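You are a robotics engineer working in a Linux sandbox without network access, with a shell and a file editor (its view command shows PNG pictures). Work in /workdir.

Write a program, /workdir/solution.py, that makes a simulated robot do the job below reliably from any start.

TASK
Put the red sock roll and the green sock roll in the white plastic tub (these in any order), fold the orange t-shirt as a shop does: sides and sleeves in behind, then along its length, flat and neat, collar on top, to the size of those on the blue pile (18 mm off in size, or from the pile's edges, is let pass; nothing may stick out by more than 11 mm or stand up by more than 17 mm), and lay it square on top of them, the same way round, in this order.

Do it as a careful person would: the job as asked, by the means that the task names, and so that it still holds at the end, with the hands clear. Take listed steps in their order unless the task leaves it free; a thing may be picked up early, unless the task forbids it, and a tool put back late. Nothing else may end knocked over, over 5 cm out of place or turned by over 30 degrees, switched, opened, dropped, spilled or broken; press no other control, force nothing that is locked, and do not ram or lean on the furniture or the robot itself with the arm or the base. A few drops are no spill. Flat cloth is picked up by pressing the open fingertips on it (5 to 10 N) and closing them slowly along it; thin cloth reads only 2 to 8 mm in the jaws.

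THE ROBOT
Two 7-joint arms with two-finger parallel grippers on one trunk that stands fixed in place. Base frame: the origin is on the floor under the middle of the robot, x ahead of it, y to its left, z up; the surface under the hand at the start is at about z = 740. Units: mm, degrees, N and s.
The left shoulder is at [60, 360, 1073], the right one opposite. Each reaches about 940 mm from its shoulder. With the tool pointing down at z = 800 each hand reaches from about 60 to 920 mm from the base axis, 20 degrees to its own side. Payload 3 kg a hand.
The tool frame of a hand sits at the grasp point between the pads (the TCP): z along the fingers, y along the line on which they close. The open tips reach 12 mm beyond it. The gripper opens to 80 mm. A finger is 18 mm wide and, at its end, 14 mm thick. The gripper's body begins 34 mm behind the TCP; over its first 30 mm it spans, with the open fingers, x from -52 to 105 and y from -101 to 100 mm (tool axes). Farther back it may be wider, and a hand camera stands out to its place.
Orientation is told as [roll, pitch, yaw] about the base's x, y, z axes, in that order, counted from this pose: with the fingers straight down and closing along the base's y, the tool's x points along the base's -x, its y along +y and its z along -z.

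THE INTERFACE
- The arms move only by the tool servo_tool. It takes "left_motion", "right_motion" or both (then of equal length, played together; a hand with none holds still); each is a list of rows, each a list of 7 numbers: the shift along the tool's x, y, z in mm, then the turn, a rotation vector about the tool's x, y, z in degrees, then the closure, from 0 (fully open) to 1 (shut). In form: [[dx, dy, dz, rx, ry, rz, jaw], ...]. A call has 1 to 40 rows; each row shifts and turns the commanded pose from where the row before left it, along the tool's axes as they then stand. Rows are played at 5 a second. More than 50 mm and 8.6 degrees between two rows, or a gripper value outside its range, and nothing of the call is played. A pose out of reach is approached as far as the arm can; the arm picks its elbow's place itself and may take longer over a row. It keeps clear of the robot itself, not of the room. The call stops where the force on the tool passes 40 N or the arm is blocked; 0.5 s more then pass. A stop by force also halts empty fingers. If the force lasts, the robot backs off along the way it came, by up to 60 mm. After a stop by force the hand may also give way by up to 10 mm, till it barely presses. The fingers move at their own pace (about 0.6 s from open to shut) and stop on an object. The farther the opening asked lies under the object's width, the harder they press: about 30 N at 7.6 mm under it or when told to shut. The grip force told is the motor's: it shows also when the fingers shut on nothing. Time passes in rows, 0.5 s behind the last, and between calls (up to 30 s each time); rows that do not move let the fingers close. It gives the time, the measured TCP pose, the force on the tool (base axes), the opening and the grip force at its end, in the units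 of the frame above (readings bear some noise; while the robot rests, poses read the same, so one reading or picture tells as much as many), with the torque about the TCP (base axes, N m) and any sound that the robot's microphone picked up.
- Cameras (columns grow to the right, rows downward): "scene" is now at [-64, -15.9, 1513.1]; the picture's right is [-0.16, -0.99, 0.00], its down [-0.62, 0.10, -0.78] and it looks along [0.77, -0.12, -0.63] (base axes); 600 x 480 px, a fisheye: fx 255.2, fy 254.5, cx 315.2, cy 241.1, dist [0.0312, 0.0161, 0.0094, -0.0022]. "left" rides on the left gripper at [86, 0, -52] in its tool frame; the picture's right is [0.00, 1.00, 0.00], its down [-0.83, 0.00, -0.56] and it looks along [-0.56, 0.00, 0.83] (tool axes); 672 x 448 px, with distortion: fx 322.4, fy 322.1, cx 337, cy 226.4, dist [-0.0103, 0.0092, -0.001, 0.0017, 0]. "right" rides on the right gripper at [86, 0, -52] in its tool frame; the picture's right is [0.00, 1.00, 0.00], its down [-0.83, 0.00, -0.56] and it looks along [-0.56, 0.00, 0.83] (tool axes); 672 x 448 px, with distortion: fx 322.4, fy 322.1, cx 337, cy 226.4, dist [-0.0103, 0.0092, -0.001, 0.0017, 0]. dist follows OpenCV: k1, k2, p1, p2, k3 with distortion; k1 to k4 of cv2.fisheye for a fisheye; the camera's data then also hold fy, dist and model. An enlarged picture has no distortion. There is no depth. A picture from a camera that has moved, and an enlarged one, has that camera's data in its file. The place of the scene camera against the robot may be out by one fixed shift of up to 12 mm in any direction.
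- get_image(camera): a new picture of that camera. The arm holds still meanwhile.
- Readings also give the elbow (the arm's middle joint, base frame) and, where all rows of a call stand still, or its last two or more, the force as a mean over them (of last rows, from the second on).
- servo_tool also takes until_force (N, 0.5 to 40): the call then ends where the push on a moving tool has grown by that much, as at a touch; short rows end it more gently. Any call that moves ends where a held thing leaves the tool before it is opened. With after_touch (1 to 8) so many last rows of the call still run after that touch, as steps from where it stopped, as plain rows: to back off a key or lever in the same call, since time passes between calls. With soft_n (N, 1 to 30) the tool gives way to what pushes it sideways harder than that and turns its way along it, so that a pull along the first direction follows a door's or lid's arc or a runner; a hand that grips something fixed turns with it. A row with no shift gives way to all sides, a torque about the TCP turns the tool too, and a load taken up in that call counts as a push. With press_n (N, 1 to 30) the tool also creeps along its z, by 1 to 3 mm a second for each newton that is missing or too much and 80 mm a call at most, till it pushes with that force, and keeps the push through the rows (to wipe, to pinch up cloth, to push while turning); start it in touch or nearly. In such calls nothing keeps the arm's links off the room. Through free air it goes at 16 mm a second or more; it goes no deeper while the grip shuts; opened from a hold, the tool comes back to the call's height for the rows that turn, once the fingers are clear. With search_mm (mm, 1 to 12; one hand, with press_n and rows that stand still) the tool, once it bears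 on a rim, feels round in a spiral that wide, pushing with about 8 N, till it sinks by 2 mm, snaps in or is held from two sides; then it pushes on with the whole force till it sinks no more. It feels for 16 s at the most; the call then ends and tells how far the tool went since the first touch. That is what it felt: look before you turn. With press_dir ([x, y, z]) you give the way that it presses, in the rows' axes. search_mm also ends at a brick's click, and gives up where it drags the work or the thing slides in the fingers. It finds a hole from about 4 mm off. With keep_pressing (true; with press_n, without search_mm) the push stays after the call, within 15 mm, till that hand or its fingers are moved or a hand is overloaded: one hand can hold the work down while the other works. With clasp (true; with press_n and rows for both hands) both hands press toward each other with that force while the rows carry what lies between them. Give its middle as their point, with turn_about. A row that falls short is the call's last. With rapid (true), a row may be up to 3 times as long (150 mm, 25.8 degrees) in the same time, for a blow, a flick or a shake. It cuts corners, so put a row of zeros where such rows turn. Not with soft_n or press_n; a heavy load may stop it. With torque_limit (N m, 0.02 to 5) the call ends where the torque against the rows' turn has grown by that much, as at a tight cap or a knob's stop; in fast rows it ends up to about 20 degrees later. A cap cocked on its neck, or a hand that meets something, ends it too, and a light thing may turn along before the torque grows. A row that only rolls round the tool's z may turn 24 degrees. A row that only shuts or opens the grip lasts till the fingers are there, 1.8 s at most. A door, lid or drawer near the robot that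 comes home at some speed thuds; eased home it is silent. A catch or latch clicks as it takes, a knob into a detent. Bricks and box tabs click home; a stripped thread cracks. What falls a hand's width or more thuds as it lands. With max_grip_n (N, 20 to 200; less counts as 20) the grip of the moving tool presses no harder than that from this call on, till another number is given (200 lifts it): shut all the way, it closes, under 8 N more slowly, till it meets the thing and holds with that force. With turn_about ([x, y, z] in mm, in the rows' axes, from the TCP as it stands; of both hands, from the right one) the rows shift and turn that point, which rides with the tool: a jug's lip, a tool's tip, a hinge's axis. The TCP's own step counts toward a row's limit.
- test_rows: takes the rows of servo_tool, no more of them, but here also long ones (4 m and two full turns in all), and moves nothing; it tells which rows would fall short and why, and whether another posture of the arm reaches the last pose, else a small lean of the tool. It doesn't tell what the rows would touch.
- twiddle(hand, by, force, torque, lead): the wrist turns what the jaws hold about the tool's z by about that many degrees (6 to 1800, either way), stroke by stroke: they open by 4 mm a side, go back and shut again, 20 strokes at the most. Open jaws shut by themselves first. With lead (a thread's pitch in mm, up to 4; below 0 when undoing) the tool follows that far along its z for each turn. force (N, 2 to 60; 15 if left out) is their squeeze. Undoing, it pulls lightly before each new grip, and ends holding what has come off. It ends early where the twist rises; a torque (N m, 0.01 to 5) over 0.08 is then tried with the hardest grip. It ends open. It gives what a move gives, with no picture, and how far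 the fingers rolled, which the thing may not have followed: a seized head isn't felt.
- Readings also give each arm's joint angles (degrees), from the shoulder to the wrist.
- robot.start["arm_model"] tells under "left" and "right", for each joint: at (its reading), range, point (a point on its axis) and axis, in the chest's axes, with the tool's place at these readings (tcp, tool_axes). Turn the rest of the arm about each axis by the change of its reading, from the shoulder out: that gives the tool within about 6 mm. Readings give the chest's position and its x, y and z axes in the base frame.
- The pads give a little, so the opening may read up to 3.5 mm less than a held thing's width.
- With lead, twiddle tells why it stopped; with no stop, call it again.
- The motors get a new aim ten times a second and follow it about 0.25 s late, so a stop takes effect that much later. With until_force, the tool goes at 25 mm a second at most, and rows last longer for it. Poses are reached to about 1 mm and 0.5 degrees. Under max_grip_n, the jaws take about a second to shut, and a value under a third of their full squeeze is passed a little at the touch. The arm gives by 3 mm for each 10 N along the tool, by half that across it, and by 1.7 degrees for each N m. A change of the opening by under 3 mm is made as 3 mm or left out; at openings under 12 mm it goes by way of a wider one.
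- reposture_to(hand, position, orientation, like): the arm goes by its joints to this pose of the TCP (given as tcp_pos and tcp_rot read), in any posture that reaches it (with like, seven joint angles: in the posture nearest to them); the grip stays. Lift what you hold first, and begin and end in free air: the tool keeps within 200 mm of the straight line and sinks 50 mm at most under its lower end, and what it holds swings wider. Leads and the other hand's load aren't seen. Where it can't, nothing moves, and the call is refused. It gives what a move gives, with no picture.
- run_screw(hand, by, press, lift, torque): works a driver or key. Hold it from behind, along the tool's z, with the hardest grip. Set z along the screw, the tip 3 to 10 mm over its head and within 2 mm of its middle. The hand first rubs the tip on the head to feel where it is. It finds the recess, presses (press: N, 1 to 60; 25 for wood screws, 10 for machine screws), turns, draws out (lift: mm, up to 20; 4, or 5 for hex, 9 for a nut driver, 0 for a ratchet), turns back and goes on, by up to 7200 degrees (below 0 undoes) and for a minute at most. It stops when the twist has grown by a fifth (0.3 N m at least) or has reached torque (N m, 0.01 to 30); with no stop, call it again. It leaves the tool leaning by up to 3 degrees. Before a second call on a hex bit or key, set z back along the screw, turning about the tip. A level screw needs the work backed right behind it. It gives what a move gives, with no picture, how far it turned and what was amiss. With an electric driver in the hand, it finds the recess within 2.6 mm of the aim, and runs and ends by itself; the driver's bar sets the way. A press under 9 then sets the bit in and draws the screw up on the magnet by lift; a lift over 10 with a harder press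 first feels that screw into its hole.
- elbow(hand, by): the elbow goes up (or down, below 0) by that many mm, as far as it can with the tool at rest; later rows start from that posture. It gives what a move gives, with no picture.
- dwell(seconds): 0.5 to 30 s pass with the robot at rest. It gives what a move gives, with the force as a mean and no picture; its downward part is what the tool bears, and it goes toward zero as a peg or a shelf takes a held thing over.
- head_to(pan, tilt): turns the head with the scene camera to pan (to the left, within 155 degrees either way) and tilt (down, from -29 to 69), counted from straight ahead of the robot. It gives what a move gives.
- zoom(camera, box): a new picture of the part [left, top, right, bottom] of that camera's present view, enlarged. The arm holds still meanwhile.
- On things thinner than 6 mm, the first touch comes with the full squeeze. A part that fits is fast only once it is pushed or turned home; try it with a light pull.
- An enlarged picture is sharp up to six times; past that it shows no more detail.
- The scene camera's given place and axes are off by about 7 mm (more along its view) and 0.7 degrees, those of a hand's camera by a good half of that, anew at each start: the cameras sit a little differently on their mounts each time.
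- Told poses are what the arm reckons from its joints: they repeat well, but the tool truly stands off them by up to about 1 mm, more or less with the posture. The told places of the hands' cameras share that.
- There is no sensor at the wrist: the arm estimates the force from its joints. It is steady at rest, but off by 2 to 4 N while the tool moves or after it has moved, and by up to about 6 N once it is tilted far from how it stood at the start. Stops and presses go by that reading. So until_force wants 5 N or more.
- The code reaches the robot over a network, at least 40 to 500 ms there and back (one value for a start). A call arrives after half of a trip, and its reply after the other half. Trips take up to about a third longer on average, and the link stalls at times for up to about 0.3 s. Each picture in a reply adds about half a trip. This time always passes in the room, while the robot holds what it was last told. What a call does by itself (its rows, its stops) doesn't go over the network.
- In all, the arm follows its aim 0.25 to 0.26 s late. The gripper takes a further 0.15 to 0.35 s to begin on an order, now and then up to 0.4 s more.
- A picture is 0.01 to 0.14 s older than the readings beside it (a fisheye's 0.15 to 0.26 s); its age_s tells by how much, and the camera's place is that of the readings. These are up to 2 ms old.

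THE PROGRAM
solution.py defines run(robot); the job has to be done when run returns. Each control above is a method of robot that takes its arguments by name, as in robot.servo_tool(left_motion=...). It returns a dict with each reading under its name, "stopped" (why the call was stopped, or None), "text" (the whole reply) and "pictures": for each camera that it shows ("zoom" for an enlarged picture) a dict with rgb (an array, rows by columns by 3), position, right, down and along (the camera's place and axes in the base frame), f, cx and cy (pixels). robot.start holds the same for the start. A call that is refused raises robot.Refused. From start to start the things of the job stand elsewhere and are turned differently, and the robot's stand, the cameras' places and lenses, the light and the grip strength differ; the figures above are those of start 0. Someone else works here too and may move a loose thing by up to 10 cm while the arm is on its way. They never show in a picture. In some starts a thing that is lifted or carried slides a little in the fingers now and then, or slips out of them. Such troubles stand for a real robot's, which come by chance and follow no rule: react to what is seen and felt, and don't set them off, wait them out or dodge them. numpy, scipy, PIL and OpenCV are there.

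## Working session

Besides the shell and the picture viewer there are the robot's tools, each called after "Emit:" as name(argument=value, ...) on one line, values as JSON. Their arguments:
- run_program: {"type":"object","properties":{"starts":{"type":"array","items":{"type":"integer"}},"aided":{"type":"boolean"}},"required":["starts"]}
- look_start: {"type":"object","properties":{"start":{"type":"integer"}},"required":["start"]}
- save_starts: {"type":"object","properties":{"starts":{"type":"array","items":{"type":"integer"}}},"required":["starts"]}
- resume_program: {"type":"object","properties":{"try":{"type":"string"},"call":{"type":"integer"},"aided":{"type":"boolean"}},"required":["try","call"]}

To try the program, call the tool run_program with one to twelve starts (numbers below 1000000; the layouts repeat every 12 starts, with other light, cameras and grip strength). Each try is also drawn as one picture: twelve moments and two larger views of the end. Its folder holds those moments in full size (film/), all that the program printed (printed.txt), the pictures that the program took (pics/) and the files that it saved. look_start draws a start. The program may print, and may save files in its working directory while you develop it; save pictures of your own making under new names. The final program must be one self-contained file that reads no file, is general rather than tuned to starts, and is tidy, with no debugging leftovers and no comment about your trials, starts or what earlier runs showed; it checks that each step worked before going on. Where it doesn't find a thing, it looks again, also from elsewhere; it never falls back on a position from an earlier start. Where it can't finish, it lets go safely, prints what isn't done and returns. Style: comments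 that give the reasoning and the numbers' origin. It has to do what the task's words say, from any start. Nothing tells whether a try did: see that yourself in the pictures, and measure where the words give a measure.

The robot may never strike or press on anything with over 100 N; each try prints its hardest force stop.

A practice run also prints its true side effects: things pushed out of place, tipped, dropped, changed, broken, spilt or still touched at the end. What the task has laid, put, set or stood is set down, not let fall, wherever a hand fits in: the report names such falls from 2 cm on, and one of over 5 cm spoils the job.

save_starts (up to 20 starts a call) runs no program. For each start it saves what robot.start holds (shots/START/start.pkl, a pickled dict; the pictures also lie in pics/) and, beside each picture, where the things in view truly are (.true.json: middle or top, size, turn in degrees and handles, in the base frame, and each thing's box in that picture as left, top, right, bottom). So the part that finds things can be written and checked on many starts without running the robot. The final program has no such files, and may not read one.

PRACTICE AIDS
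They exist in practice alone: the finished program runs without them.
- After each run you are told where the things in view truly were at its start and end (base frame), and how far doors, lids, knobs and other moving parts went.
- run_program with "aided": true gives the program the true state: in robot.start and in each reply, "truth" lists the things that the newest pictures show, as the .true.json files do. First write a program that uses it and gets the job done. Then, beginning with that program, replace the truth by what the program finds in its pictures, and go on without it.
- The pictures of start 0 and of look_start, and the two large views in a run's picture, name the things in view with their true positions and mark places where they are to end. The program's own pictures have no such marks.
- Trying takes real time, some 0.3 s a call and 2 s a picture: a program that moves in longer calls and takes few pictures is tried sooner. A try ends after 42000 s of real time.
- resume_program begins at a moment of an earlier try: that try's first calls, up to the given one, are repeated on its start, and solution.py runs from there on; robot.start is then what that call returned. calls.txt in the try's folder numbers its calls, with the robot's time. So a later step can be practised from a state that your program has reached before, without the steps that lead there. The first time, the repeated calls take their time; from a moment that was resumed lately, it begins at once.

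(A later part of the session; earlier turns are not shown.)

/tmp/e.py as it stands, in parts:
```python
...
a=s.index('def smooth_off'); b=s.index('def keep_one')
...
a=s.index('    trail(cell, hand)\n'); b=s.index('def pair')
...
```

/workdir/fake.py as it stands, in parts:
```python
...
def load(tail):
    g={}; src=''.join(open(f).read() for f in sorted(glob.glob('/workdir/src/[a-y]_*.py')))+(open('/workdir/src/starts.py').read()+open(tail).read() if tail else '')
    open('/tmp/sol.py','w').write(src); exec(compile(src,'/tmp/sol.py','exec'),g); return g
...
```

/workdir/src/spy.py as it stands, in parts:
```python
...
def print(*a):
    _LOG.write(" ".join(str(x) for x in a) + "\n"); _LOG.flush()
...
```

View /workdir/view/a.png

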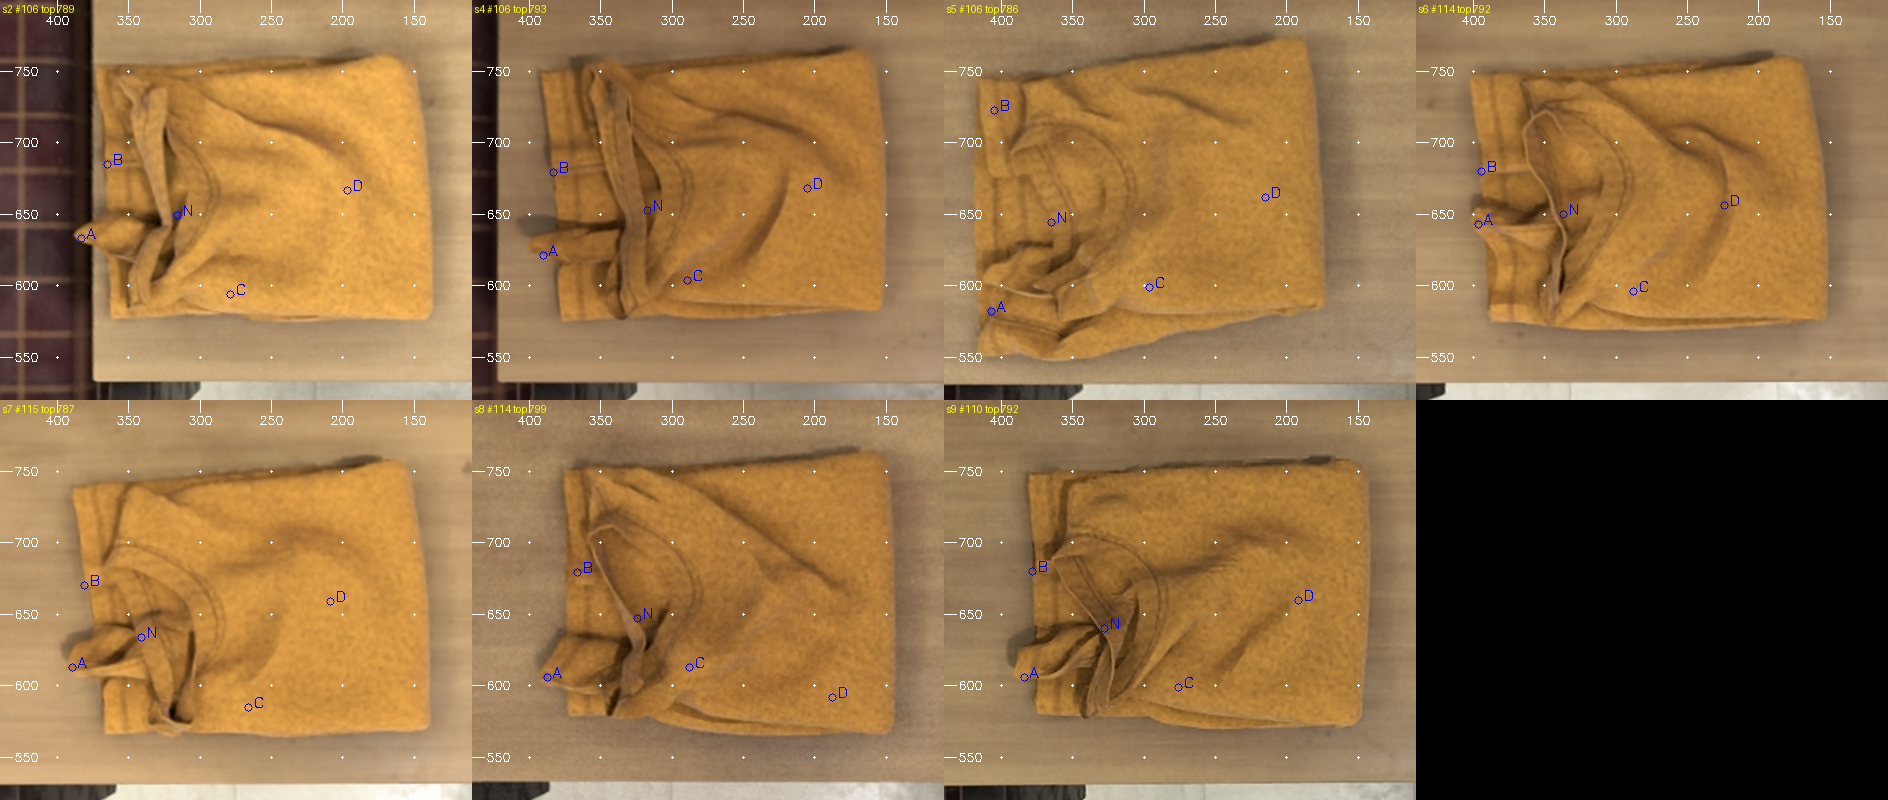

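```bash
cd /workdir && for s in 2 4 5 6 9 11; do echo "=== $s"; grep -B1 -E "^(spread|strip|packet|sleeve)" runs/018_start$s/log.txt | grep -oE "^  #[0-9]+|TRUTH.*open [0-9.]+|^(spread|strip|packet|sleeve)" | paste - - - ; done; ls runs/018_start4 runs/018_start4/film runs/018_start4/pics | head -120
```

```text
=== 2
  #78	TRUTH [[860, 308, 814], [688, 120, 743], [841, -199, 746], [533, 169, 749], [636, -93, 742]] top 827 open 0.57	sleeve
  #85	TRUTH [[851, 344, 744], [657, 367, 753], [503, 4, 713], [726, 26, 753], [753, -109, 742]] top 774 open 0.74	spread
  #92	TRUTH [[585, 338, 742], [794, 351, 758], [734, -42, 751], [540, -49, 744], [813, -118, 742]] top 759 open 0.76	spread
  #97	TRUTH [[595, 362, 778], [680, 355, 758], [587, -21, 749], [666, -14, 767], [653, -106, 742]] top 779 open 0.47	strip
  #106	TRUTH [[633, 383, 766], [685, 365, 758], [594, 279, 770], [667, 197, 745], [649, 316, 779]] top 789 open 0.24	packet
  #135	TRUTH [[633, 383, 766], [685, 365, 758], [594, 279, 770], [667, 197, 745], [649, 316, 779]] top 789 open 0.24	packet
=== 4
  #78	TRUTH [[856, 309, 815], [729, 159, 756], [826, -208, 745], [517, 179, 745], [621, -87, 742]] top 831 open 0.56	sleeve
  #85	TRUTH [[851, 365, 752], [657, 370, 752], [507, 7, 707], [728, 30, 750], [754, -105, 742]] top 774 open 0.74	spread
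  #92	TRUTH [[583, 345, 742], [787, 356, 758], [733, -42, 749], [536, -41, 741], [807, -113, 742]] top 763 open 0.76	spread
  #97	TRUTH [[582, 365, 777], [676, 362, 758], [591, -20, 748], [662, -7, 764], [653, -101, 742]] top 780 open 0.47	strip
  #106	TRUTH [[621, 390, 787], [679, 383, 758], [604, 289, 757], [668, 205, 745], [653, 317, 778]] top 793 open 0.24	packet
  #144	TRUTH [[621, 390, 787], [679, 383, 758], [604, 289, 757], [668, 205, 745], [653, 317, 778]] top 793 open 0.24	packet
=== 5
  #78	TRUTH [[852, 311, 826], [733, 159, 742], [823, -199, 746], [545, 191, 749], [636, -78, 742]] top 836 open 0.57	sleeve
  #85	TRUTH [[841, 364, 744], [727, 367, 742], [510, 59, 738], [733, 38, 754], [750, -98, 742]] top 779 open 0.68	spread
  #92	TRUTH [[632, 346, 742], [840, 354, 747], [731, -32, 752], [548, -12, 741], [811, -107, 742]] top 775 open 0.71	spread
  #97	TRUTH [[587, 372, 744], [724, 366, 747], [590, -4, 750], [645, 30, 777], [659, -87, 742]] top 782 open 0.48	strip
  #106	TRUTH [[582, 407, 744], [723, 405, 747], [599, 296, 763], [662, 215, 745], [644, 365, 746]] top 786 open 0.27	packet
  #135	TRUTH [[582, 407, 744], [723, 405, 747], [599, 296, 763], [662, 215, 745], [644, 365, 746]] top 786 open 0.27	packet
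=== 6
  #86	TRUTH [[859, 310, 817], [692, 135, 742], [804, -203, 746], [536, 177, 748], [639, -89, 742]] top 839 open 0.55	sleeve
  #93	TRUTH [[854, 420, 749], [653, 436, 742], [507, 74, 718], [728, 94, 751], [762, -42, 742]] top 783 open 0.74	spread
  #100	TRUTH [[584, 391, 742], [790, 406, 747], [733, 13, 749], [540, 5, 741], [811, -61, 742]] top 765 open 0.75	spread
  #105	TRUTH [[603, 372, 766], [676, 371, 747], [597, -11, 748], [656, -5, 760], [664, -92, 742]] top 775 open 0.48	strip
  #114	TRUTH [[643, 396, 769], [680, 394, 747], [596, 288, 758], [656, 224, 749], [650, 337, 781]] top 792 open 0.24	packet
  #143	TRUTH [[643, 396, 769], [680, 394, 747], [596, 288, 758], [656, 224, 749], [650, 337, 781]] top 792 open 0.24	packet
=== 9
  #82	TRUTH [[860, 306, 815], [712, 158, 742], [783, -191, 748], [537, 185, 749], [638, -81, 742]] top 838 open 0.57	sleeve
  #89	TRUTH [[863, 371, 746], [681, 393, 744], [509, 43, 735], [731, 36, 752], [762, -91, 742]] top 781 open 0.71	spread
  #96	TRUTH [[592, 346, 742], [794, 359, 751], [734, -31, 753], [539, -39, 741], [807, -109, 742]] top 761 open 0.76	spread
  #101	TRUTH [[595, 361, 767], [672, 362, 751], [593, -15, 750], [671, -10, 773], [656, -100, 742]] top 777 open 0.46	strip
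  #110	TRUTH [[606, 384, 762], [680, 378, 751], [599, 276, 769], [660, 192, 745], [640, 328, 780]] top 792 open 0.23	packet
  #133	TRUTH [[606, 384, 762], [680, 378, 751], [599, 276, 769], [660, 192, 745], [640, 328, 780]] top 792 open 0.23	packet
=== 11
  #89	TRUTH [[859, 308, 816], [695, 119, 746], [841, -206, 747], [522, 172, 746], [630, -90, 742]] top 837 open 0.58	sleeve
  #96	TRUTH [[855, 349, 742], [666, 371, 742], [505, 16, 709], [723, 18, 752], [749, -110, 742]] top 777 open 0.73	spread
  #103	TRUTH [[595, 346, 742], [793, 350, 747], [730, -44, 748], [534, -39, 742], [801, -117, 742]] top 762 open 0.76	spread
  #108	TRUTH [[642, 365, 752], [672, 352, 747], [592, -24, 752], [669, -15, 761], [650, -107, 742]] top 775 open 0.46	strip
runs/018_start4:
calls.txt
film
film.png
log.txt
pics
printed.txt
solution.py
state.jsonl

runs/018_start4/film:
00_0s.png
01_23s.png
02_44s.png
03_66s.png
04_84s.png
05_110s.png
06_133s.png
07_172s.png
08_207s.png
09_266s.png
10_316s.png
11_358s.png

runs/018_start4/pics:
000_left.json
000_left.png
000_right.json
000_right.png
000_scene.json
000_scene.png
003_left.json
003_left.png
006_left.json
006_left.png
008_left.json
008_left.png
011_right.json
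011_right.png
013_right.json
013_right.png
016_right.json
016_right.png
019_left.json
019_left.png
020_right.json
020_right.png
022_right.json
022_right.png
024_right.json
024_right.png
027_right.json
027_right.png
035_right.json
035_right.png
043_right.json
043_right.png
046_right.json
046_right.png
048_right.json
048_right.png
056_right.json
056_right.png
064_right.json
064_right.png
066_left.json
066_left.png
072_left.json
072_left.png
080_left.json
080_left.png
084_right.json
084_right.png
091_left.json
091_left.png
100_right.json
100_right.png
109_left.json
109_left.png
118_left.json
118_left.png
124_left.json
124_left.png
135_left.json
135_left.png
138_right.json
138_right.png
145_right.json
145_right.png
152_right.json
152_right.png
154_right.json
154_right.png
162_right.json
162_right.png
169_right.json
169_right.png
175_right.json
175_right.png
177_left.json
177_left.png
180_zoom.json
180_zoom.png
```

```bash
cd /workdir && sed -n '/^far fold/,$p' runs/018_start4/log.txt | cut -c1-330
```

```text
far fold [91.0, 60.0] [96.0, 467.0] [[900.3 -55.7] 95.3 m0.0] 138.182 54.15 [[ 817.7 -123.8] 97.4 m1.5]
  #93 servo t=226.4(+5.1) w=3117 16r  L[596 333 762][  0   0 -41] w45.6 F[0 0 1] e[ 297  382 1297] R[548 -27 758][ 0  0 16] w46.0 F[0 1 0] e[ 129  -56 1172] 
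  #94 servo t=230.4(+4.0) w=3215 8r press_n L[599 333 754][  0   0 -41] w3.6 F[3 1 8] e[ 302  381 1291] R[547 -26 755][ 0  0 16] w3.6 F[0 2 7] e[ 130  -56 1170] 
  #95 servo t=238.0(+7.6) w=3449 29r  L[594 356 867][  0   0 -41] w15.6 F[0 0 0] e[ 230  383 1351] R[678   2 866][ 0  0 16] w16.0 F[0 0 0] e[ 222  -93 1168] 
  #96 servo t=241.3(+3.3) w=3459 13r  L[ 671  116 1115][ 0 10  0] w79.6 F[ 0  2 -2] e[ 268  308 1320] R[ 501 -541 1041][0 0 0] w79.6 F[0 1 0] e[ 176 -199 1333] 
  #97 get_i t=241.3(+0.0) w=3461 left TRUTH [[582, 365, 777], [676, 362, 758], [591, -20, 748], [662, -7, 764], [653, -101, 742]] top 780 open 0.47 CORNERS [[746, 369, 754], [574, 364, 747], [584, -96, 741], [753, -94, 755]] BLUE [678.0, -482.0] -95.0
strip [[664.8 136.7] 90.8 498x184] [-87.0, -89.0] [89.0, 89.0] [177.0, 178.0] 225.638
shoulders [[85.0, 23.0], [-83.0, 28.0]]
  #98 servo t=248.0(+6.7) w=3479 25r  L[750  42 907][ -3  14 158] w39.6 F[ 0  3 -1] e[ 346  331 1228] R[ 579 -216  906][  3 -28   8] w36.8 F[-1  1  0] e[ 106 -114 1283] 
  #99 elbow t=249.6(+1.6) w=3485 left [750  42 907][ -3  14 158] e[ 316  267 1254] q[  17   42   10   86  -16   40 -166] left hand out of reach, approached as far as the arm can: row 1
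  #100 elbow t=251.4(+1.8) w=3490 right [ 579 -216  906][  3 -28   8] e[ 171 -247 1359] q[-115  -16  140  139   71    4  -50] right hand out of reach, approached as far as the arm can: row 1
  #101 servo t=256.8(+5.4) w=3516 8r  L[750 -86 765][ -3  14 159] w39.6 F[ 0  0 -1] e[ 363  240 1049] R[580 -86 765][  3 -28   8] w36.8 F[0 3 0] e[  63  -34 1086] 
  #102 servo t=259.9(+3.1) w=3630 8r press_n L[759 -84 756][ -3  15 159] w3.2 F[-1  2 10] e[ 358  231 1037] R[585 -89 756][  3 -28   8] w2.8 F[ 0 -3  7] e[  70  -34 1079] the left forearm leant on something, up to 25 N
  #103 servo t=265.9(+6.0) w=4004 25r  L[754 329 872][  0  -1 159] w16.4 F[1 2 0] e[ 328  522 1165] R[578 320 880][  4 -28   8] w16.0 F[ 0  2 -1] e[ 167  -52 1083] the left forearm leant on something, up to 20 N
  #104 servo t=268.0(+2.1) w=4012 3r  L[755 459 906][  0  -1 159] w16.4 F[ 0  0 -1] e[ 294  562 1179] R[578 189 906][  4 -28   8] w16.0 F[ 0  2 -1] e[  83  -47 1162] 
  #105 servo t=273.8(+5.8) w=4036 25r  L[ 672  239 1115][ 0 10  0] w77.6 F[1 0 0] e[ 260  408 1327] R[ 500 -540 1044][0 0 0] w77.6 F[ 0  1 -1] e[ 137 -253 1372] 
  #106 get_i t=273.8(+0.0) w=4038 left TRUTH [[621, 390, 787], [679, 383, 758], [604, 289, 757], [668, 205, 745], [653, 317, 778]] top 793 open 0.24 CORNERS [[751, 394, 751], [575, 381, 745], [583, 161, 745], [760, 160, 748]] BLUE [678.0, -482.0] -95.0
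packet [[668.8 276.7] 92.6 250x184] [-90.0, -87.0] [90.0, 88.0] [181.0, 175.0] [[-120.0, 106.0], [-121.0, 106.0], [-123.0, 105.0], [-123.0, 110.0], [-119.0, 112.0]]
  #107 servo t=276.4(+2.6) w=4045 8r  L[ 500  540 1042][0 0 0] w77.6 F[ 0  1 -2] e[ 108  314 1393] 
  #108 servo t=278.1(+1.7) w=4050 5r  R[ 672 -482 1114][0 6 0] w77.6 F[-1  0  1] e[ 256 -287 1324] 
  #109 get_i t=278.1(+0.0) w=4051 right TRUTH [[621, 390, 787], [679, 383, 758], [604, 289, 757], [668, 205, 745], [653, 317, 778]] top 793 open 0.24 CORNERS [[751, 394, 751], [575, 381, 745], [583, 161, 745], [760, 160, 748]] BLUE [678.0, -482.0] -95.0
  #110 servo t=281.4(+3.3) w=4059 11r  R[ 695 -623  867][  0 -15  82] w77.6 F[-1  1 -1] e[ 364 -346 1190] 
  #111 servo t=283.5(+2.1) w=4067 7r  R[ 694 -623  762][  0 -15  81] w77.6 F[0 0 0] e[ 383 -342 1117] 
  #112 servo t=287.8(+4.3) w=4095 18r  R[ 704 -343  763][  0 -15 140] w77.6 F[ 1 -2  2] e[ 337 -201 1139] 
  #113 servo t=288.7(+0.9) w=4100 1r  R[ 712 -351  761][  0 -15 140] w77.6 F[-1  1 -1] e[ 343 -209 1133] 
  #114 servo t=293.6(+4.9) w=4122 20r  R[ 670 -298 1115][0 6 0] w77.6 F[-1  2 -1] e[ 249 -144 1230] 
  #115 get_i t=293.6(+0.0) w=4124 right TRUTH [[621, 390, 787], [679, 383, 758], [604, 289, 757], [668, 205, 745], [653, 317, 778]] top 793 open 0.24 CORNERS [[751, 394, 751], [575, 381, 745], [583, 161, 745], [760, 160, 748]] BLUE [589.0, -300.0] -35.0
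  #116 servo t=296.0(+2.4) w=4134 7r  R[ 535 -440  867][  0 -15  54] w77.6 F[ 0  2 -1] e[ 231 -122 1218] 
  #117 servo t=298.1(+2.1) w=4142 7r  R[ 535 -440  762][  0 -15  53] w77.6 F[0 0 0] e[ 270 -129 1169] 
  #118 servo t=301.9(+3.8) w=4162 15r  R[ 677 -290  765][  0 -15  93] w78.0 F[-2 -1  5] e[ 288 -135 1137] 
  #119 servo t=302.7(+0.8) w=4166 1r  R[ 676 -302  763][  0 -15  92] w77.6 F[ 0  0 -1] e[ 292 -139 1136] 
  #120 servo t=306.5(+3.8) w=4177 15r  R[ 670 -166 1115][0 6 0] w77.6 F[ 0 -1 -2] e[ 230 -124 1221] 
  #121 get_i t=306.5(+0.0) w=4179 right TRUTH [[621, 390, 787], [679, 383, 758], [604, 289, 757], [668, 205, 745], [653, 317, 778]] top 793 open 0.24 CORNERS [[751, 394, 751], [575, 381, 745], [583, 161, 745], [760, 160, 748]] BLUE [632.0, -162.0] 1.0
  #122 servo t=308.1(+1.6) w=4184 2r  R[ 674 -166 1115][ 0 16  1] w77.6 F[ 0  1 -1] e[ 271 -161 1223] 
  #123 get_i t=308.1(+0.0) w=4187 right TRUTH [[621, 390, 787], [679, 383, 758], [604, 289, 757], [668, 205, 745], [653, 317, 778]] top 793 open 0.24 CORNERS [[751, 394, 751], [575, 381, 745], [583, 161, 745], [760, 160, 748]] BLUE [632.0, -162.0] 1.0
  #124 servo t=311.7(+3.6) w=4201 12r  R[ 634 -309  867][  0 -15  91] w77.6 F[-1  1 -1] e[ 244 -124 1204] 
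  #125 servo t=313.8(+2.1) w=4208 7r  R[ 635 -310  762][  0 -15  90] w77.6 F[ 0  1 -1] e[ 271 -124 1151] 
  #126 servo t=316.3(+2.5) w=4219 8r  R[ 691 -204  764][  0 -15  93] w77.6 F[ 0  2 -1] e[ 273 -120 1133] stopped in row 8 (right hand): the force on the tool passed its limit at 40 N (the readings are from after the stop); the commanded pose is now the measured one
  #127 servo t=317.2(+0.9) w=4224 1r  R[ 690 -205  763][  0 -15  93] w77.6 F[ 0  1 -1] e[ 271 -118 1133] 
  #128 servo t=318.1(+0.9) w=4229 1r  R[ 691 -216  763][  0 -15  93] w77.6 F[0 1 0] e[ 275 -122 1134] 
  #129 servo t=321.8(+3.7) w=4241 15r  R[ 671  -77 1115][0 6 0] w77.6 F[ 0  0 -1] e[ 231 -125 1223] 
  #130 get_i t=321.8(+0.0) w=4243 right TRUTH [[621, 390, 787], [679, 383, 758], [604, 289, 757], [668, 205, 745], [653, 317, 778]] top 793 open 0.24 CORNERS [[751, 394, 751], [575, 381, 745], [583, 161, 745], [760, 160, 748]] BLUE [648.0, -74.0] 15.0
  #131 servo t=325.0(+3.2) w=4255 7r  R[ 523 -114  867][  0 -15  18] w77.6 F[-1  0  0] e[  16  -43 1139] 
  #132 servo t=327.2(+2.2) w=4262 7r  R[ 524 -116  762][  0 -15  18] w77.6 F[0 2 0] e[  37  -35 1093] 
  #133 servo t=329.7(+2.5) w=4273 5r  R[ 571 -108  763][  0 -15   7] w77.6 F[0 1 0] e[  77  -34 1086] 
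  #134 servo t=330.7(+1.0) w=4276 1r  R[ 559 -111  763][  0 -15   7] w77.6 F[0 0 0] e[  67  -34 1090] 
  #135 servo t=333.9(+3.2) w=4286 9r  R[ 672  -94 1114][0 6 0] w77.6 F[0 1 0] e[ 228 -130 1233] 
  #136 get_i t=333.9(+0.0) w=4289 right TRUTH [[621, 390, 787], [679, 383, 758], [604, 289, 757], [668, 205, 745], [653, 317, 778]] top 793 open 0.24 CORNERS [[751, 394, 751], [575, 381, 745], [583, 161, 745], [760, 160, 748]] BLUE [685.0, -74.0] 12.0
  #137 servo t=338.3(+4.4) w=4300 13r  R[655  66 867][  0  22 102] w77.6 F[-1  0  1] e[ 215  -74 1107] 
  #138 servo t=340.4(+2.1) w=4305 7r  R[656  68 762][  0  22 102] w77.6 F[0 1 1] e[ 228  -81 1052] 
  #139 servo t=341.9(+1.5) w=4311 4r  R[680  31 762][ 0 22 92] w77.6 F[-1  1  5] e[ 254  -98 1050] 
  #140 servo t=342.8(+0.9) w=4314 1r  R[679  43 762][ 0 22 92] w77.6 F[-1  0  0] e[ 261 -104 1046] 
  #141 servo t=346.7(+3.9) w=4327 15r  R[ 672 -100 1115][0 6 0] w77.6 F[-1  1  0] e[ 228 -131 1234] 
  #142 get_i t=346.7(+0.0) w=4328 right TRUTH [[621, 390, 787], [679, 383, 758], [604, 289, 757], [668, 205, 745], [653, 317, 778]] top 793 open 0.24 CORNERS [[751, 394, 751], [575, 381, 745], [583, 161, 745], [760, 160, 748]] BLUE [690.0, -102.0] 5.0
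pile [[ 688.3 -103.8] 93.7 231x209]
  #143 servo t=350.2(+3.5) w=4337 8r  L[ 671  240 1115][ 0 10  0] w77.6 F[ 0 -1  0] e[ 260  412 1326] 
  #144 get_i t=350.2(+0.0) w=4338 left TRUTH [[621, 390, 787], [679, 383, 758], [604, 289, 757], [668, 205, 745], [653, 317, 778]] top 793 open 0.24 CORNERS [[751, 394, 751], [575, 381, 745], [583, 161, 745], [760, 160, 748]] BLUE [690.0, -102.0] 5.0
packet [[668.1 276.8] 92.0 249x185] [-89.0, -87.0] [91.0, 88.0] [181.0, 175.0] [[-120.0, 105.0], [-121.0, 105.0], [-123.0, 106.0], [-122.0, 111.0], [-118.0, 113.0]]
  #145 servo t=358.1(+7.9) w=4357 26r  L[580 293 905][  3 -28  -7] w31.6 F[-1  1 -2] e[ 196  401 1367] R[754  34 910][  -8   38 -164] w30.8 F[ 0  1 -2] e[ 176  -58 1028] right hand out of reach, approached as far as the arm can: row 26 (row 26: joint 2, 7 at its end (1 is at the shoulder); short by 7.0 mm and 5.0 degrees)
TROUBLE a move was cut short: out of reach
  #146 zoom t=358.1(+0.0) w=4360 scene TRUTH [[621, 390, 787], [679, 383, 758], [604, 289, 757], [668, 205, 745], [653, 317, 778]] top 793 open 0.24 CORNERS [[751, 394, 751], [575, 381, 745], [583, 161, 745], [760, 160, 748]] BLUE [690.0, -102.0] 5.0
```

```bash
cd /workdir && python3 - <<'EOF'
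from PIL import Image
import glob
ims=[]
for s in (4,5,9):
    f=sorted(glob.glob(f'runs/018_start{s}/pics/*_zoom.png'))[-1]; ims.append(Image.open(f).convert('RGB'))
    f=sorted(glob.glob(f'runs/018_start{s}/pics/*_right.png'))[-1]; im=Image.open(f).convert('RGB'); print(im.size)
    ims.append(im.crop((0,80,260,330)).resize((650,625),Image.LANCZOS))
W=Image.new('RGB',(1950,1290))
for i,im in enumerate(ims):
    im.thumbnail((650,650)); W.paste(im,((i//2)*650,(i%2)*650))
W.save('view/a.png')
EOF
cat runs/018_start4/pics/177_left.json | head -50; ls runs/018_start4/pics/*.true.json 2>/dev/null | head -3; python3 -c "
import json;print(json.dumps([t for t in json.load(open('/workdir/shots/0/pics/000_scene.true.json'))] if 0 else json.load(open('/workdir/shots/0/pics/000_scene.true.json')))[:3500])"
```

```text
(672, 448)
(672, 448)
(672, 448)
{"position": [595.3, 240.1, 1181.6], "right": [0.0015, 1.0, 0.0001], "down": [0.9113, -0.0014, 0.4117], "along": [0.4117, -0.0005, -0.9113], "f": 322.4, "cx": 337.0, "cy": 226.4, "fy": 322.1, "dist": [-0.0103, 0.0092, -0.001, 0.0017, 0], "model": "radial", "age_s": 0.017}{"time_s": 0.0, "things": [{"name": "red sock roll", "centre": [627.0, -194.0, 762.0], "size": [64.0, 53.0, 45.0], "yaw": -79.0, "tilt": 0, "foot_top_z": [740.0, 785.0], "box": [325, 269, 343, 283]}, {"name": "tub", "top": [941.0, -318.0, 744.0], "size": [174.0, 119.0], "yaw": -84.0}, {"name": "green sock roll", "centre": [760.0, -197.0, 762.0], "size": [64.0, 53.0, 45.0], "yaw": -99.0, "tilt": 0, "foot_top_z": [740.0, 785.0], "box": [320, 250, 336, 259]}, {"name": "orange t-shirt", "centre": [735.0, 362.0, 769.0], "corners": [[647.0, 482.0, 748.0], [609.0, 359.0, 761.0], [800.0, 261.0, 756.0], [847.0, 357.0, 759.0]], "top_z": 828.0, "own_corners": [[723.0, 277.0,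 746.0], [768.0, 355.0, 758.0], [633.0, 356.0, 745.0], [806.0, 336.0, 745.0]], "lies_open": 0.19, "neck": [659.0, 440.0, 747.0], "box": [173, 249, 225, 293]}, {"name": "folded blue t-shirt", "centre": [698.0, -389.0, 771.0], "size": [215.0, 244.0, 21.0], "yaw": -75.0, "tilt": 0, "foot_top_z": [761.0, 781.0], "box": [343, 239, 405, 281]}, {"name": "grey laundry basket", "centre": [733.0, 370.0, 770.0], "size": [230.0, 305.0, 60.0], "yaw": -99.0, "tilt": 0, "foot_top_z": [740.0, 800.0], "box": [161, 245, 235, 303]}, {"name": "folded blue t-shirt", "centre": [705.0, -393.0, 750.0], "size": [215.0, 244.0, 21.0], "yaw": -77.0, "tilt": 0, "foot_top_z": [740.0, 761.0], "box": [344, 253, 404, 282]}]}
```

View /workdir/view/a.png

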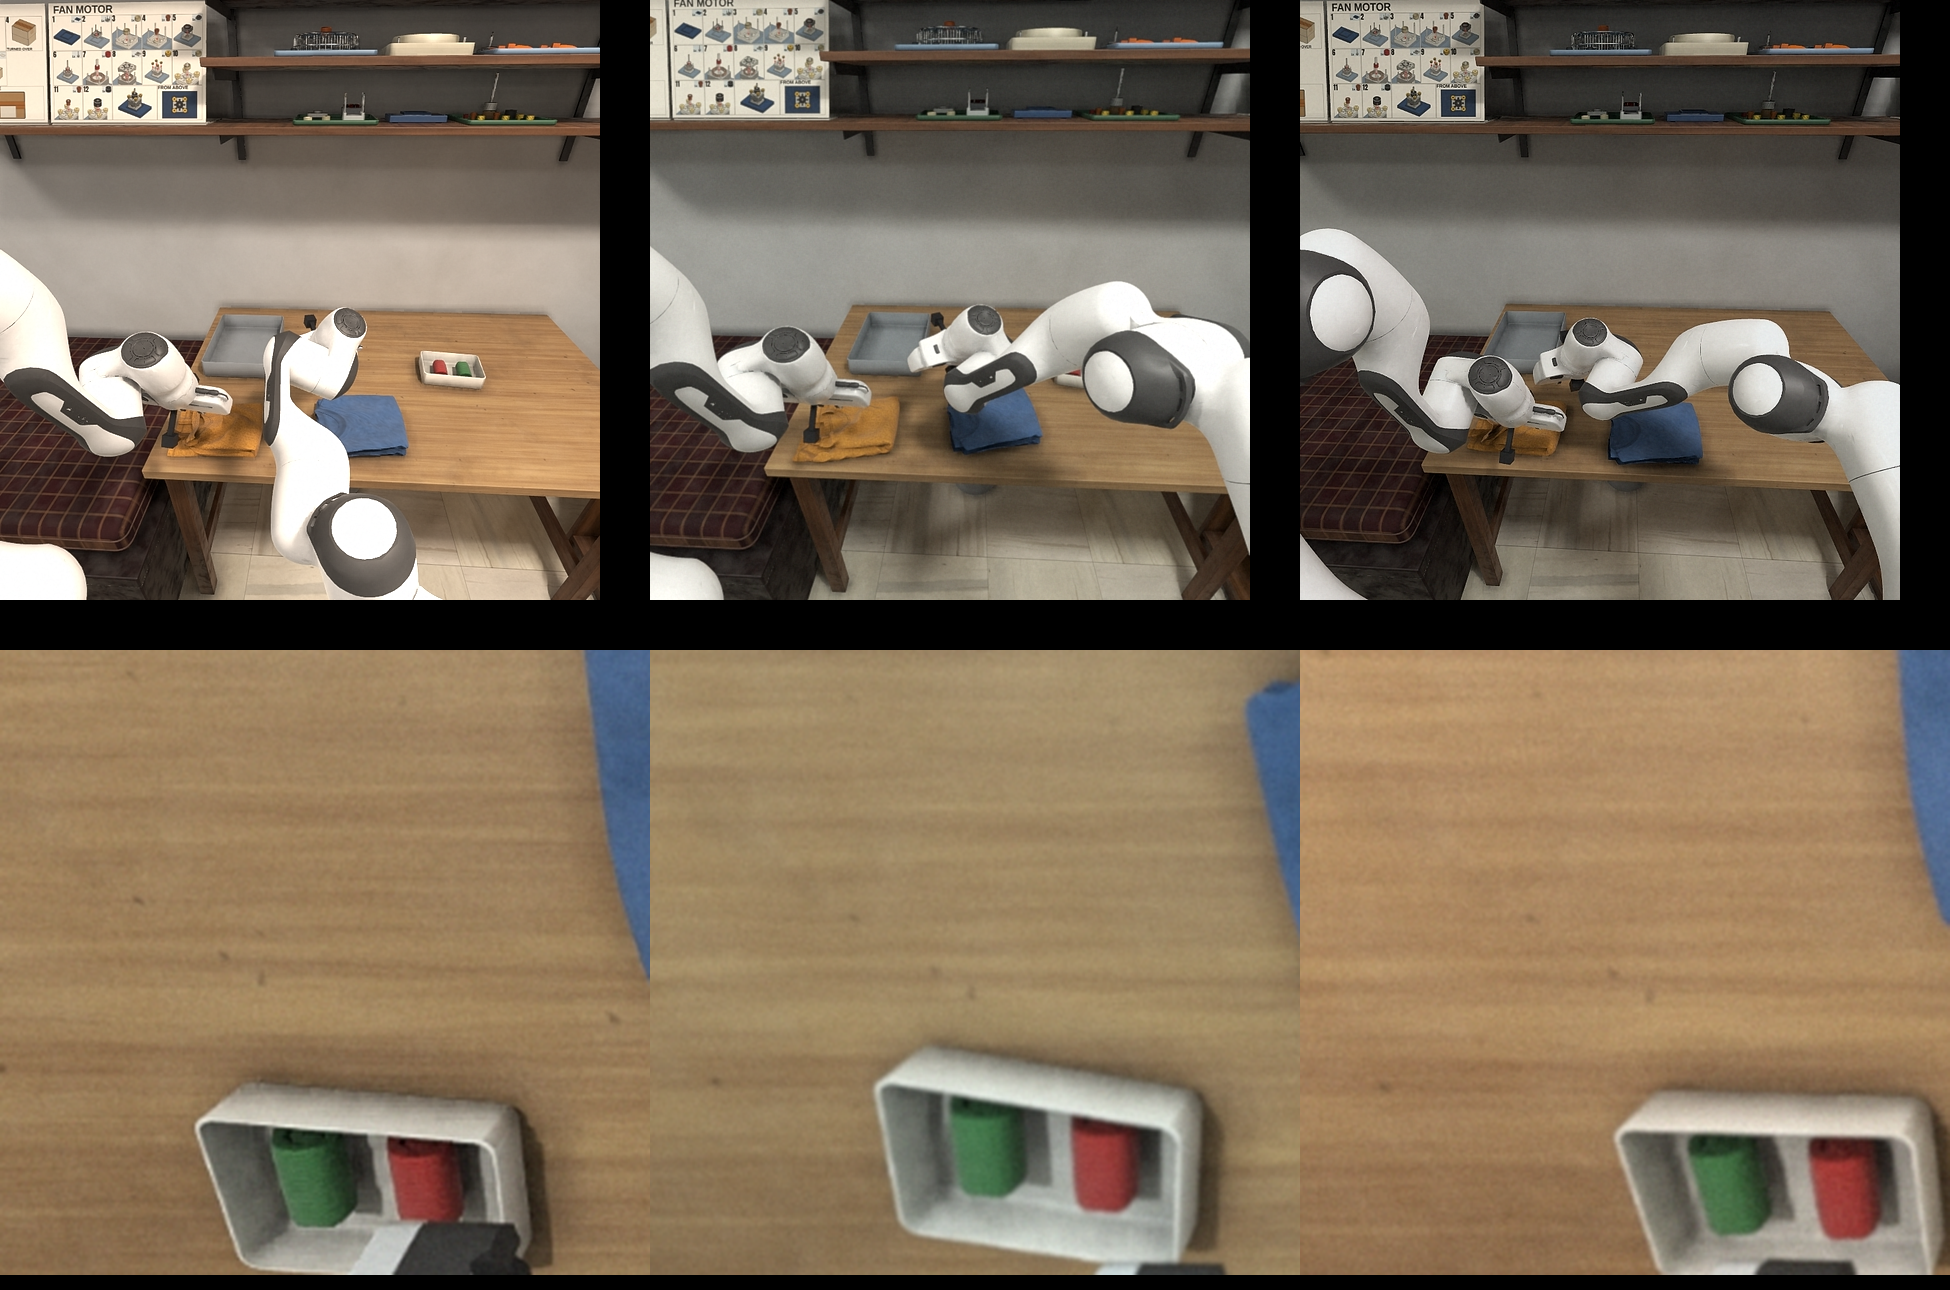

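```bash
cd /workdir && python3 - <<'EOF'
from PIL import Image
import glob
ims=[]
for s in (4,5,9):
    f=sorted(glob.glob(f'runs/018_start{s}/pics/*_right.png'))[-1]; im=Image.open(f).convert('RGB')
    ims.append(im.crop((452,80,672,300)).resize((650,650),Image.LANCZOS))
    f=sorted(glob.glob(f'runs/018_start{s}/pics/*_left.png'))[-1]; im=Image.open(f).convert('RGB')
    ims.append(im.crop((250,70,490,310)).resize((650,650),Image.LANCZOS))
W=Image.new('RGB',(1950,1300))
for i,im in enumerate(ims):
    W.paste(im,((i//2)*650,(i%2)*650))
W.save('view/a.png')
EOF
ls sim; wc -l sim/*.py
```

```text
cloth.py
e1.py
e2.py
e3.py
e4.py
join.py
  130 sim/cloth.py
   42 sim/e1.py
   62 sim/e2.py
   35 sim/e3.py
    9 sim/e4.py
    4 sim/join.py
  282 total
```

View /workdir/view/a.png

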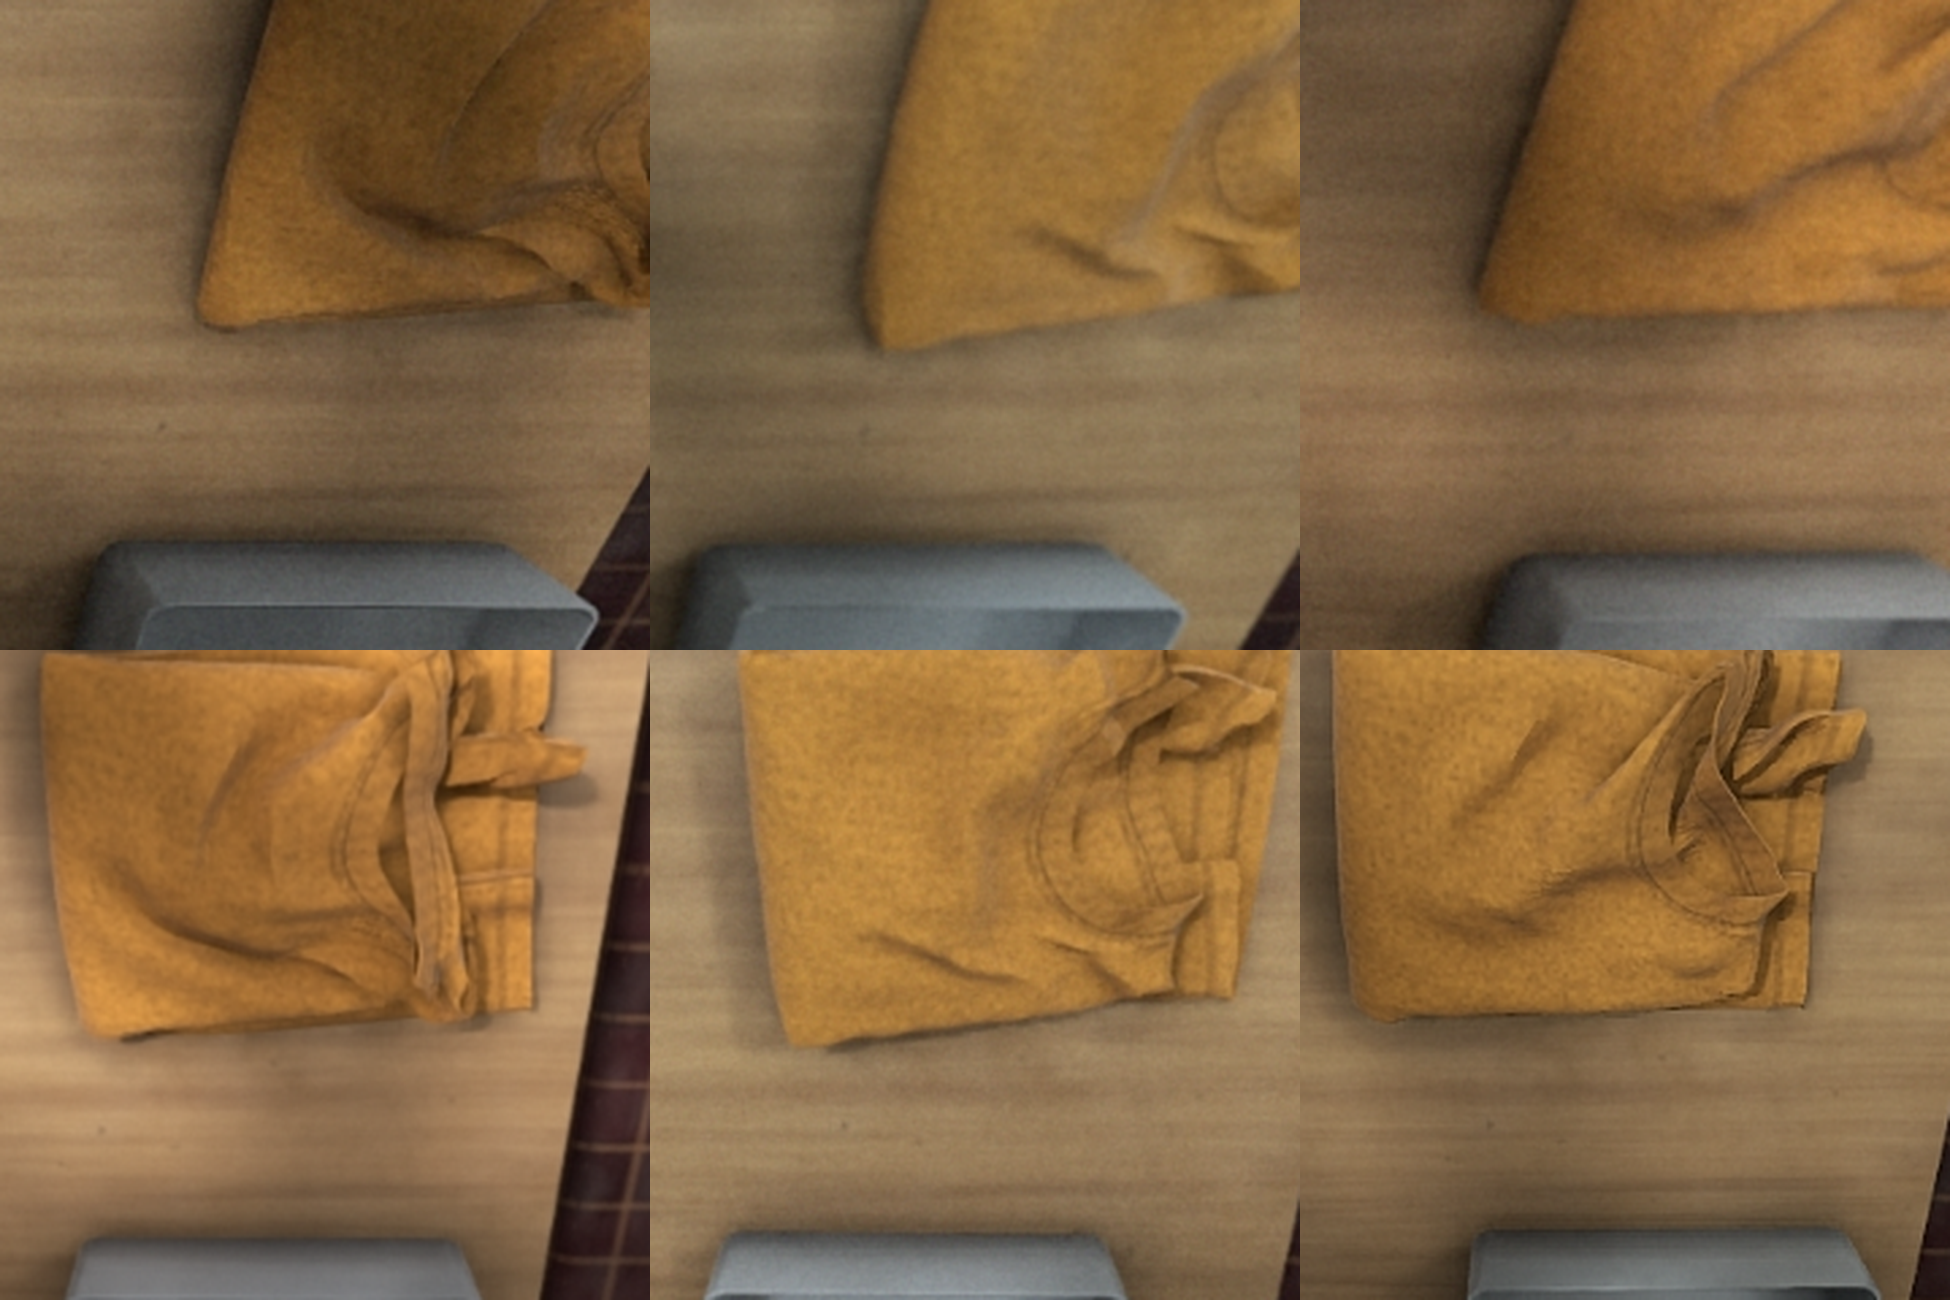

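```bash
cd /workdir && for s in 3 11; do echo == $s; sed -n '/^shoulders/,$p' runs/018_start$s/log.txt | cut -c1-400 | head -9; done; for s in 2 5 6 7 8 9; do echo == $s;  sed -n '/^shoulders/,/^packet/p' runs/018_start$s/log.txt | grep -E "press_n|leant|reach" | cut -c1-300; done
```

```text
== 3
shoulders [[84.0, 13.0], [-84.0, 21.0]]
  #125 servo t=332.8(+7.5) w=4739 25r  L[753  39 907][ -3  15 159] w29.9 F[0 0 0] e[ 349  335 1223] R[ 581 -220  904][  3 -28   9] w29.4 F[1 0 1] e[ 201 -338 1367] 
  #126 elbow t=334.2(+1.4) w=4742 left [752  39 907][ -3  15 159] e[ 326  287 1248] q[   9   44   20   85  -27   40 -160] left hand out of reach, approached as far as the arm can: row 1
  #127 elbow t=335.3(+1.1) w=4744 right [ 581 -220  904][  3 -28   9] e[ 201 -338 1367] q[  9  11   0 145 -33  -5  34] right hand out of reach, approached as far as the arm can: row 1
  #128 servo t=338.5(+3.2) w=4755 9r  L[752 -90 763][ -3  15 159] w29.9 F[ 1 -2  1] e[ 359  230 1057] R[580 -88 764][  4 -28   9] w29.4 F[ 0 -1  1] e[ 262 -185 1261] 
  #129 servo t=345.5(+7.0) w=4900 8r press_n L[756 -90 754][ -3  15 159] w2.1 F[-2  0  8] e[ 354  221 1044] R[586 -86 757][  4 -28   9] w2.9 F[-3  0  7] e[ 268 -183 1252] 
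  #130 servo t=346.2(+0.7) w=4914 27r  L[756 -90 755][ -3  15 159] w2.1 F[ 0 -1  1] e[ 354  221 1045] R[586 -86 757][  4 -28   9] w2.6 F[-2  0  4] e[ 267 -183 1253] stopped in row 1 (left hand): the arm was blocked (forearm on the other arm); the commanded pose is now the measured one
TROUBLE a move with the shirt was cut short: stopped in row 1 (left hand): the arm was blocked (forearm on the other arm); the commanded pose is now the measured one
  #131 zoom t=346.2(+0.0) w=4919 scene TRUTH [[647, 358, 756], [709, 354, 745], [594, -30, 751], [665, -2, 763], [652, -105, 742]] top 778 open 0.47 CORNERS [[752, 363, 755], [578, 363, 745], [590, -104, 741], [754, -89, 741]] BLUE [693.0, -427.0] -89.0
== 11
shoulders [[85.0, 20.0], [-83.0, 22.0]]
  #109 servo t=300.8(+7.4) w=4213 25r  L[749  32 907][ -3  16 158] w30.1 F[-1  1  1] e[ 345  328 1230] R[ 580 -232  906][  4 -28   8] w30.1 F[-1  0  1] e[ 106 -104 1270] 
  #110 elbow t=302.6(+1.8) w=4217 left [750  32 907][ -3  16 158] e[ 314  263 1254] q[  18   42   10   87  -17   37 -164] left hand out of reach, approached as far as the arm can: row 1
  #111 elbow t=305.0(+2.4) w=4223 right [ 580 -232  906][  4 -28   8] e[ 182 -277 1364] q[-133  -13  156  140   66    1  -49] right hand out of reach, approached as far as the arm can: row 1
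  #112 servo t=310.0(+5.0) w=4241 8r  L[750 -86 846][ -3  16 159] w30.1 F[-2  0  0] e[ 374  271 1092] R[ 580 -102  841][  3 -28   9] w30.1 F[-2 -1  1] e[  63  -45 1160] left hand out of reach, approached as far as the arm can: row 4 (row 4: the arm would meet the other arm; short by 14.0 mm and 0.0 degrees)
TROUBLE a move was cut short: out of reach
  #113 zoom t=310.0(+0.0) w=4244 scene TRUTH [[642, 365, 752], [672, 352, 747], [592, -24, 752], [669, -15, 761], [650, -107, 742]] top 775 open 0.46 CORNERS [[741, 363, 752], [569, 354, 750], [596, -119, 742], [749, -103, 750]] BLUE [681.0, -510.0] -89.0
== 2
  #99 elbow t=264.2(+1.8) w=3945 left [749  35 907][ -3  15 158] e[ 316  268 1254] q[  16   42   12   86  -18   39 -164] left hand out of reach, approached as far as the arm can: row 1
  #100 elbow t=266.4(+2.2) w=3953 right [ 578 -225  905][  3 -28   8] e[ 181 -273 1363] q[-131  -13  156  140   65    0  -47] right hand out of reach, approached as far as the arm can: row 1
  #102 servo t=276.0(+3.7) w=4129 8r press_n L[754 -92 756][ -3  15 158] w3.2 F[0 0 9] e[ 358  233 1033] R[583 -92 755][  4 -28   8] w3.2 F[-4 -3  6] e[  62  -34 1064] the left forearm leant on something, up to 6 N
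  #103 servo t=282.6(+6.6) w=4352 27r  L[752 343 884][  0   0 158] w16.2 F[1 0 1] e[ 320  533 1168] R[579 338 882][  6 -30   7] w16.2 F[ 0 -1  0] e[ 185  -58 1076] the left forearm leant on something, up to 6 N
== 5
  #99 elbow t=247.8(+1.4) w=3908 left [752  52 906][ -3  13 160] e[ 330  298 1246] q[   6   44   23   84  -28   44 -160] left hand out of reach, approached as far as the arm can: row 1
  #100 elbow t=248.7(+0.9) w=3911 right [ 580 -200  906][  3 -28   9] e[ 208 -351 1364] q[ -3  12  12 141 -52  -2  51] right hand out of reach, approached as far as the arm can: row 1
  #102 servo t=258.9(+7.0) w=4223 8r press_n L[759 -77 755][ -3  13 159] w3.1 F[-2  2  8] e[ 357  228 1046] R[590 -66 757][  3 -29  10] w4.1 F[-7 -4  5] e[ 311 -257 1254] the left forearm leant on something, up to 6 N
  #103 servo t=264.9(+6.0) w=4375 25r  L[746 354 872][  0   0 160] w16.3 F[ 0  0 -1] e[ 316  518 1200] R[583 335 870][  4 -29   9] w15.6 F[ 0  0 -2] e[ 259 -102 1097] the left forearm leant on something, up to 5 N
== 6
  #107 elbow t=298.6(+1.9) w=4040 left [755  56 906][ -3  13 160] e[ 324  284 1250] q[  11   43   16   85  -22   42 -163] left hand out of reach, approached as far as the arm can: row 1
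  #108 elbow t=299.8(+1.2) w=4044 right [ 587 -209  904][  3 -28   9] e[ 208 -343 1364] q[  4  12   5 142 -40  -3  39] right hand out of reach, approached as far as the arm can: row 1
  #110 servo t=306.7(+3.9) w=4221 8r press_n L[760 -75 757][ -3  13 160] w3.2 F[-1  1  8] e[ 352  213 1064] R[590 -77 756][  4 -28   9] w3.2 F[-2 -3  6] e[ 268 -179 1248] the left forearm leant on something, up to 5 N
== 7
  #108 elbow t=271.9(+1.6) w=3956 left [753  41 907][ -3  15 160] e[ 321  276 1251] q[  13   43   15   86  -22   39 -161] left hand out of reach, approached as far as the arm can: row 1
  #109 elbow t=273.0(+1.1) w=3959 right [ 583 -222  908][  3 -28   9] e[ 197 -335 1368] q[  7  11   5 146 -12  -5  14] right hand out of reach, approached as far as the arm can: row 1
  #111 servo t=284.1(+7.1) w=4230 8r press_n L[755 -90 756][ -3  15 160] w2.0 F[1 2 8] e[ 353  217 1054] R[587 -90 756][  4 -28   9] w2.3 F[-3  2  8] e[ 276 -199 1257] 
== 8
  #107 elbow t=260.9(+1.5) w=3830 left [745  40 906][ -3  13 158] e[ 326  289 1249] q[   9   44   21   85  -26   43 -161] left hand out of reach, approached as far as the arm can: row 1
  #108 elbow t=261.7(+0.8) w=3835 right [ 577 -221  905][  3 -28   8] e[ 196 -336 1369] q[ 10  10   0 146 -26  -5  28] right hand out of reach, approached as far as the arm can: row 1
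  #110 servo t=268.8(+4.4) w=4031 8r press_n L[751 -90 756][ -3  13 158] w3.7 F[-2  1  7] e[ 350  210 1061] R[581 -87 757][  4 -28   8] w3.4 F[ 1 -1  8] e[ 266 -185 1256] the left forearm leant on something, up to 4 N
== 9
  #103 elbow t=281.7(+1.8) w=4232 left [755  38 907][ -3  16 159] e[ 321  276 1251] q[  13   43   15   86  -22   38 -161] left hand out of reach, approached as far as the arm can: row 1
  #104 elbow t=282.8(+1.1) w=4235 right [ 583 -228  905][  3 -28   9] e[ 199 -343 1368] q[  3  11   7 146 -20  -4  20] right hand out of reach, approached as far as the arm can: row 1
  #106 servo t=293.3(+7.2) w=4435 8r press_n L[759 -92 754][ -3  16 160] w2.0 F[-1  1 10] e[ 350  213 1045] R[591 -94 756][  4 -29   9] w3.5 F[-3 -1  8] e[ 276 -197 1255] the left forearm leant on something, up to 7 N
```

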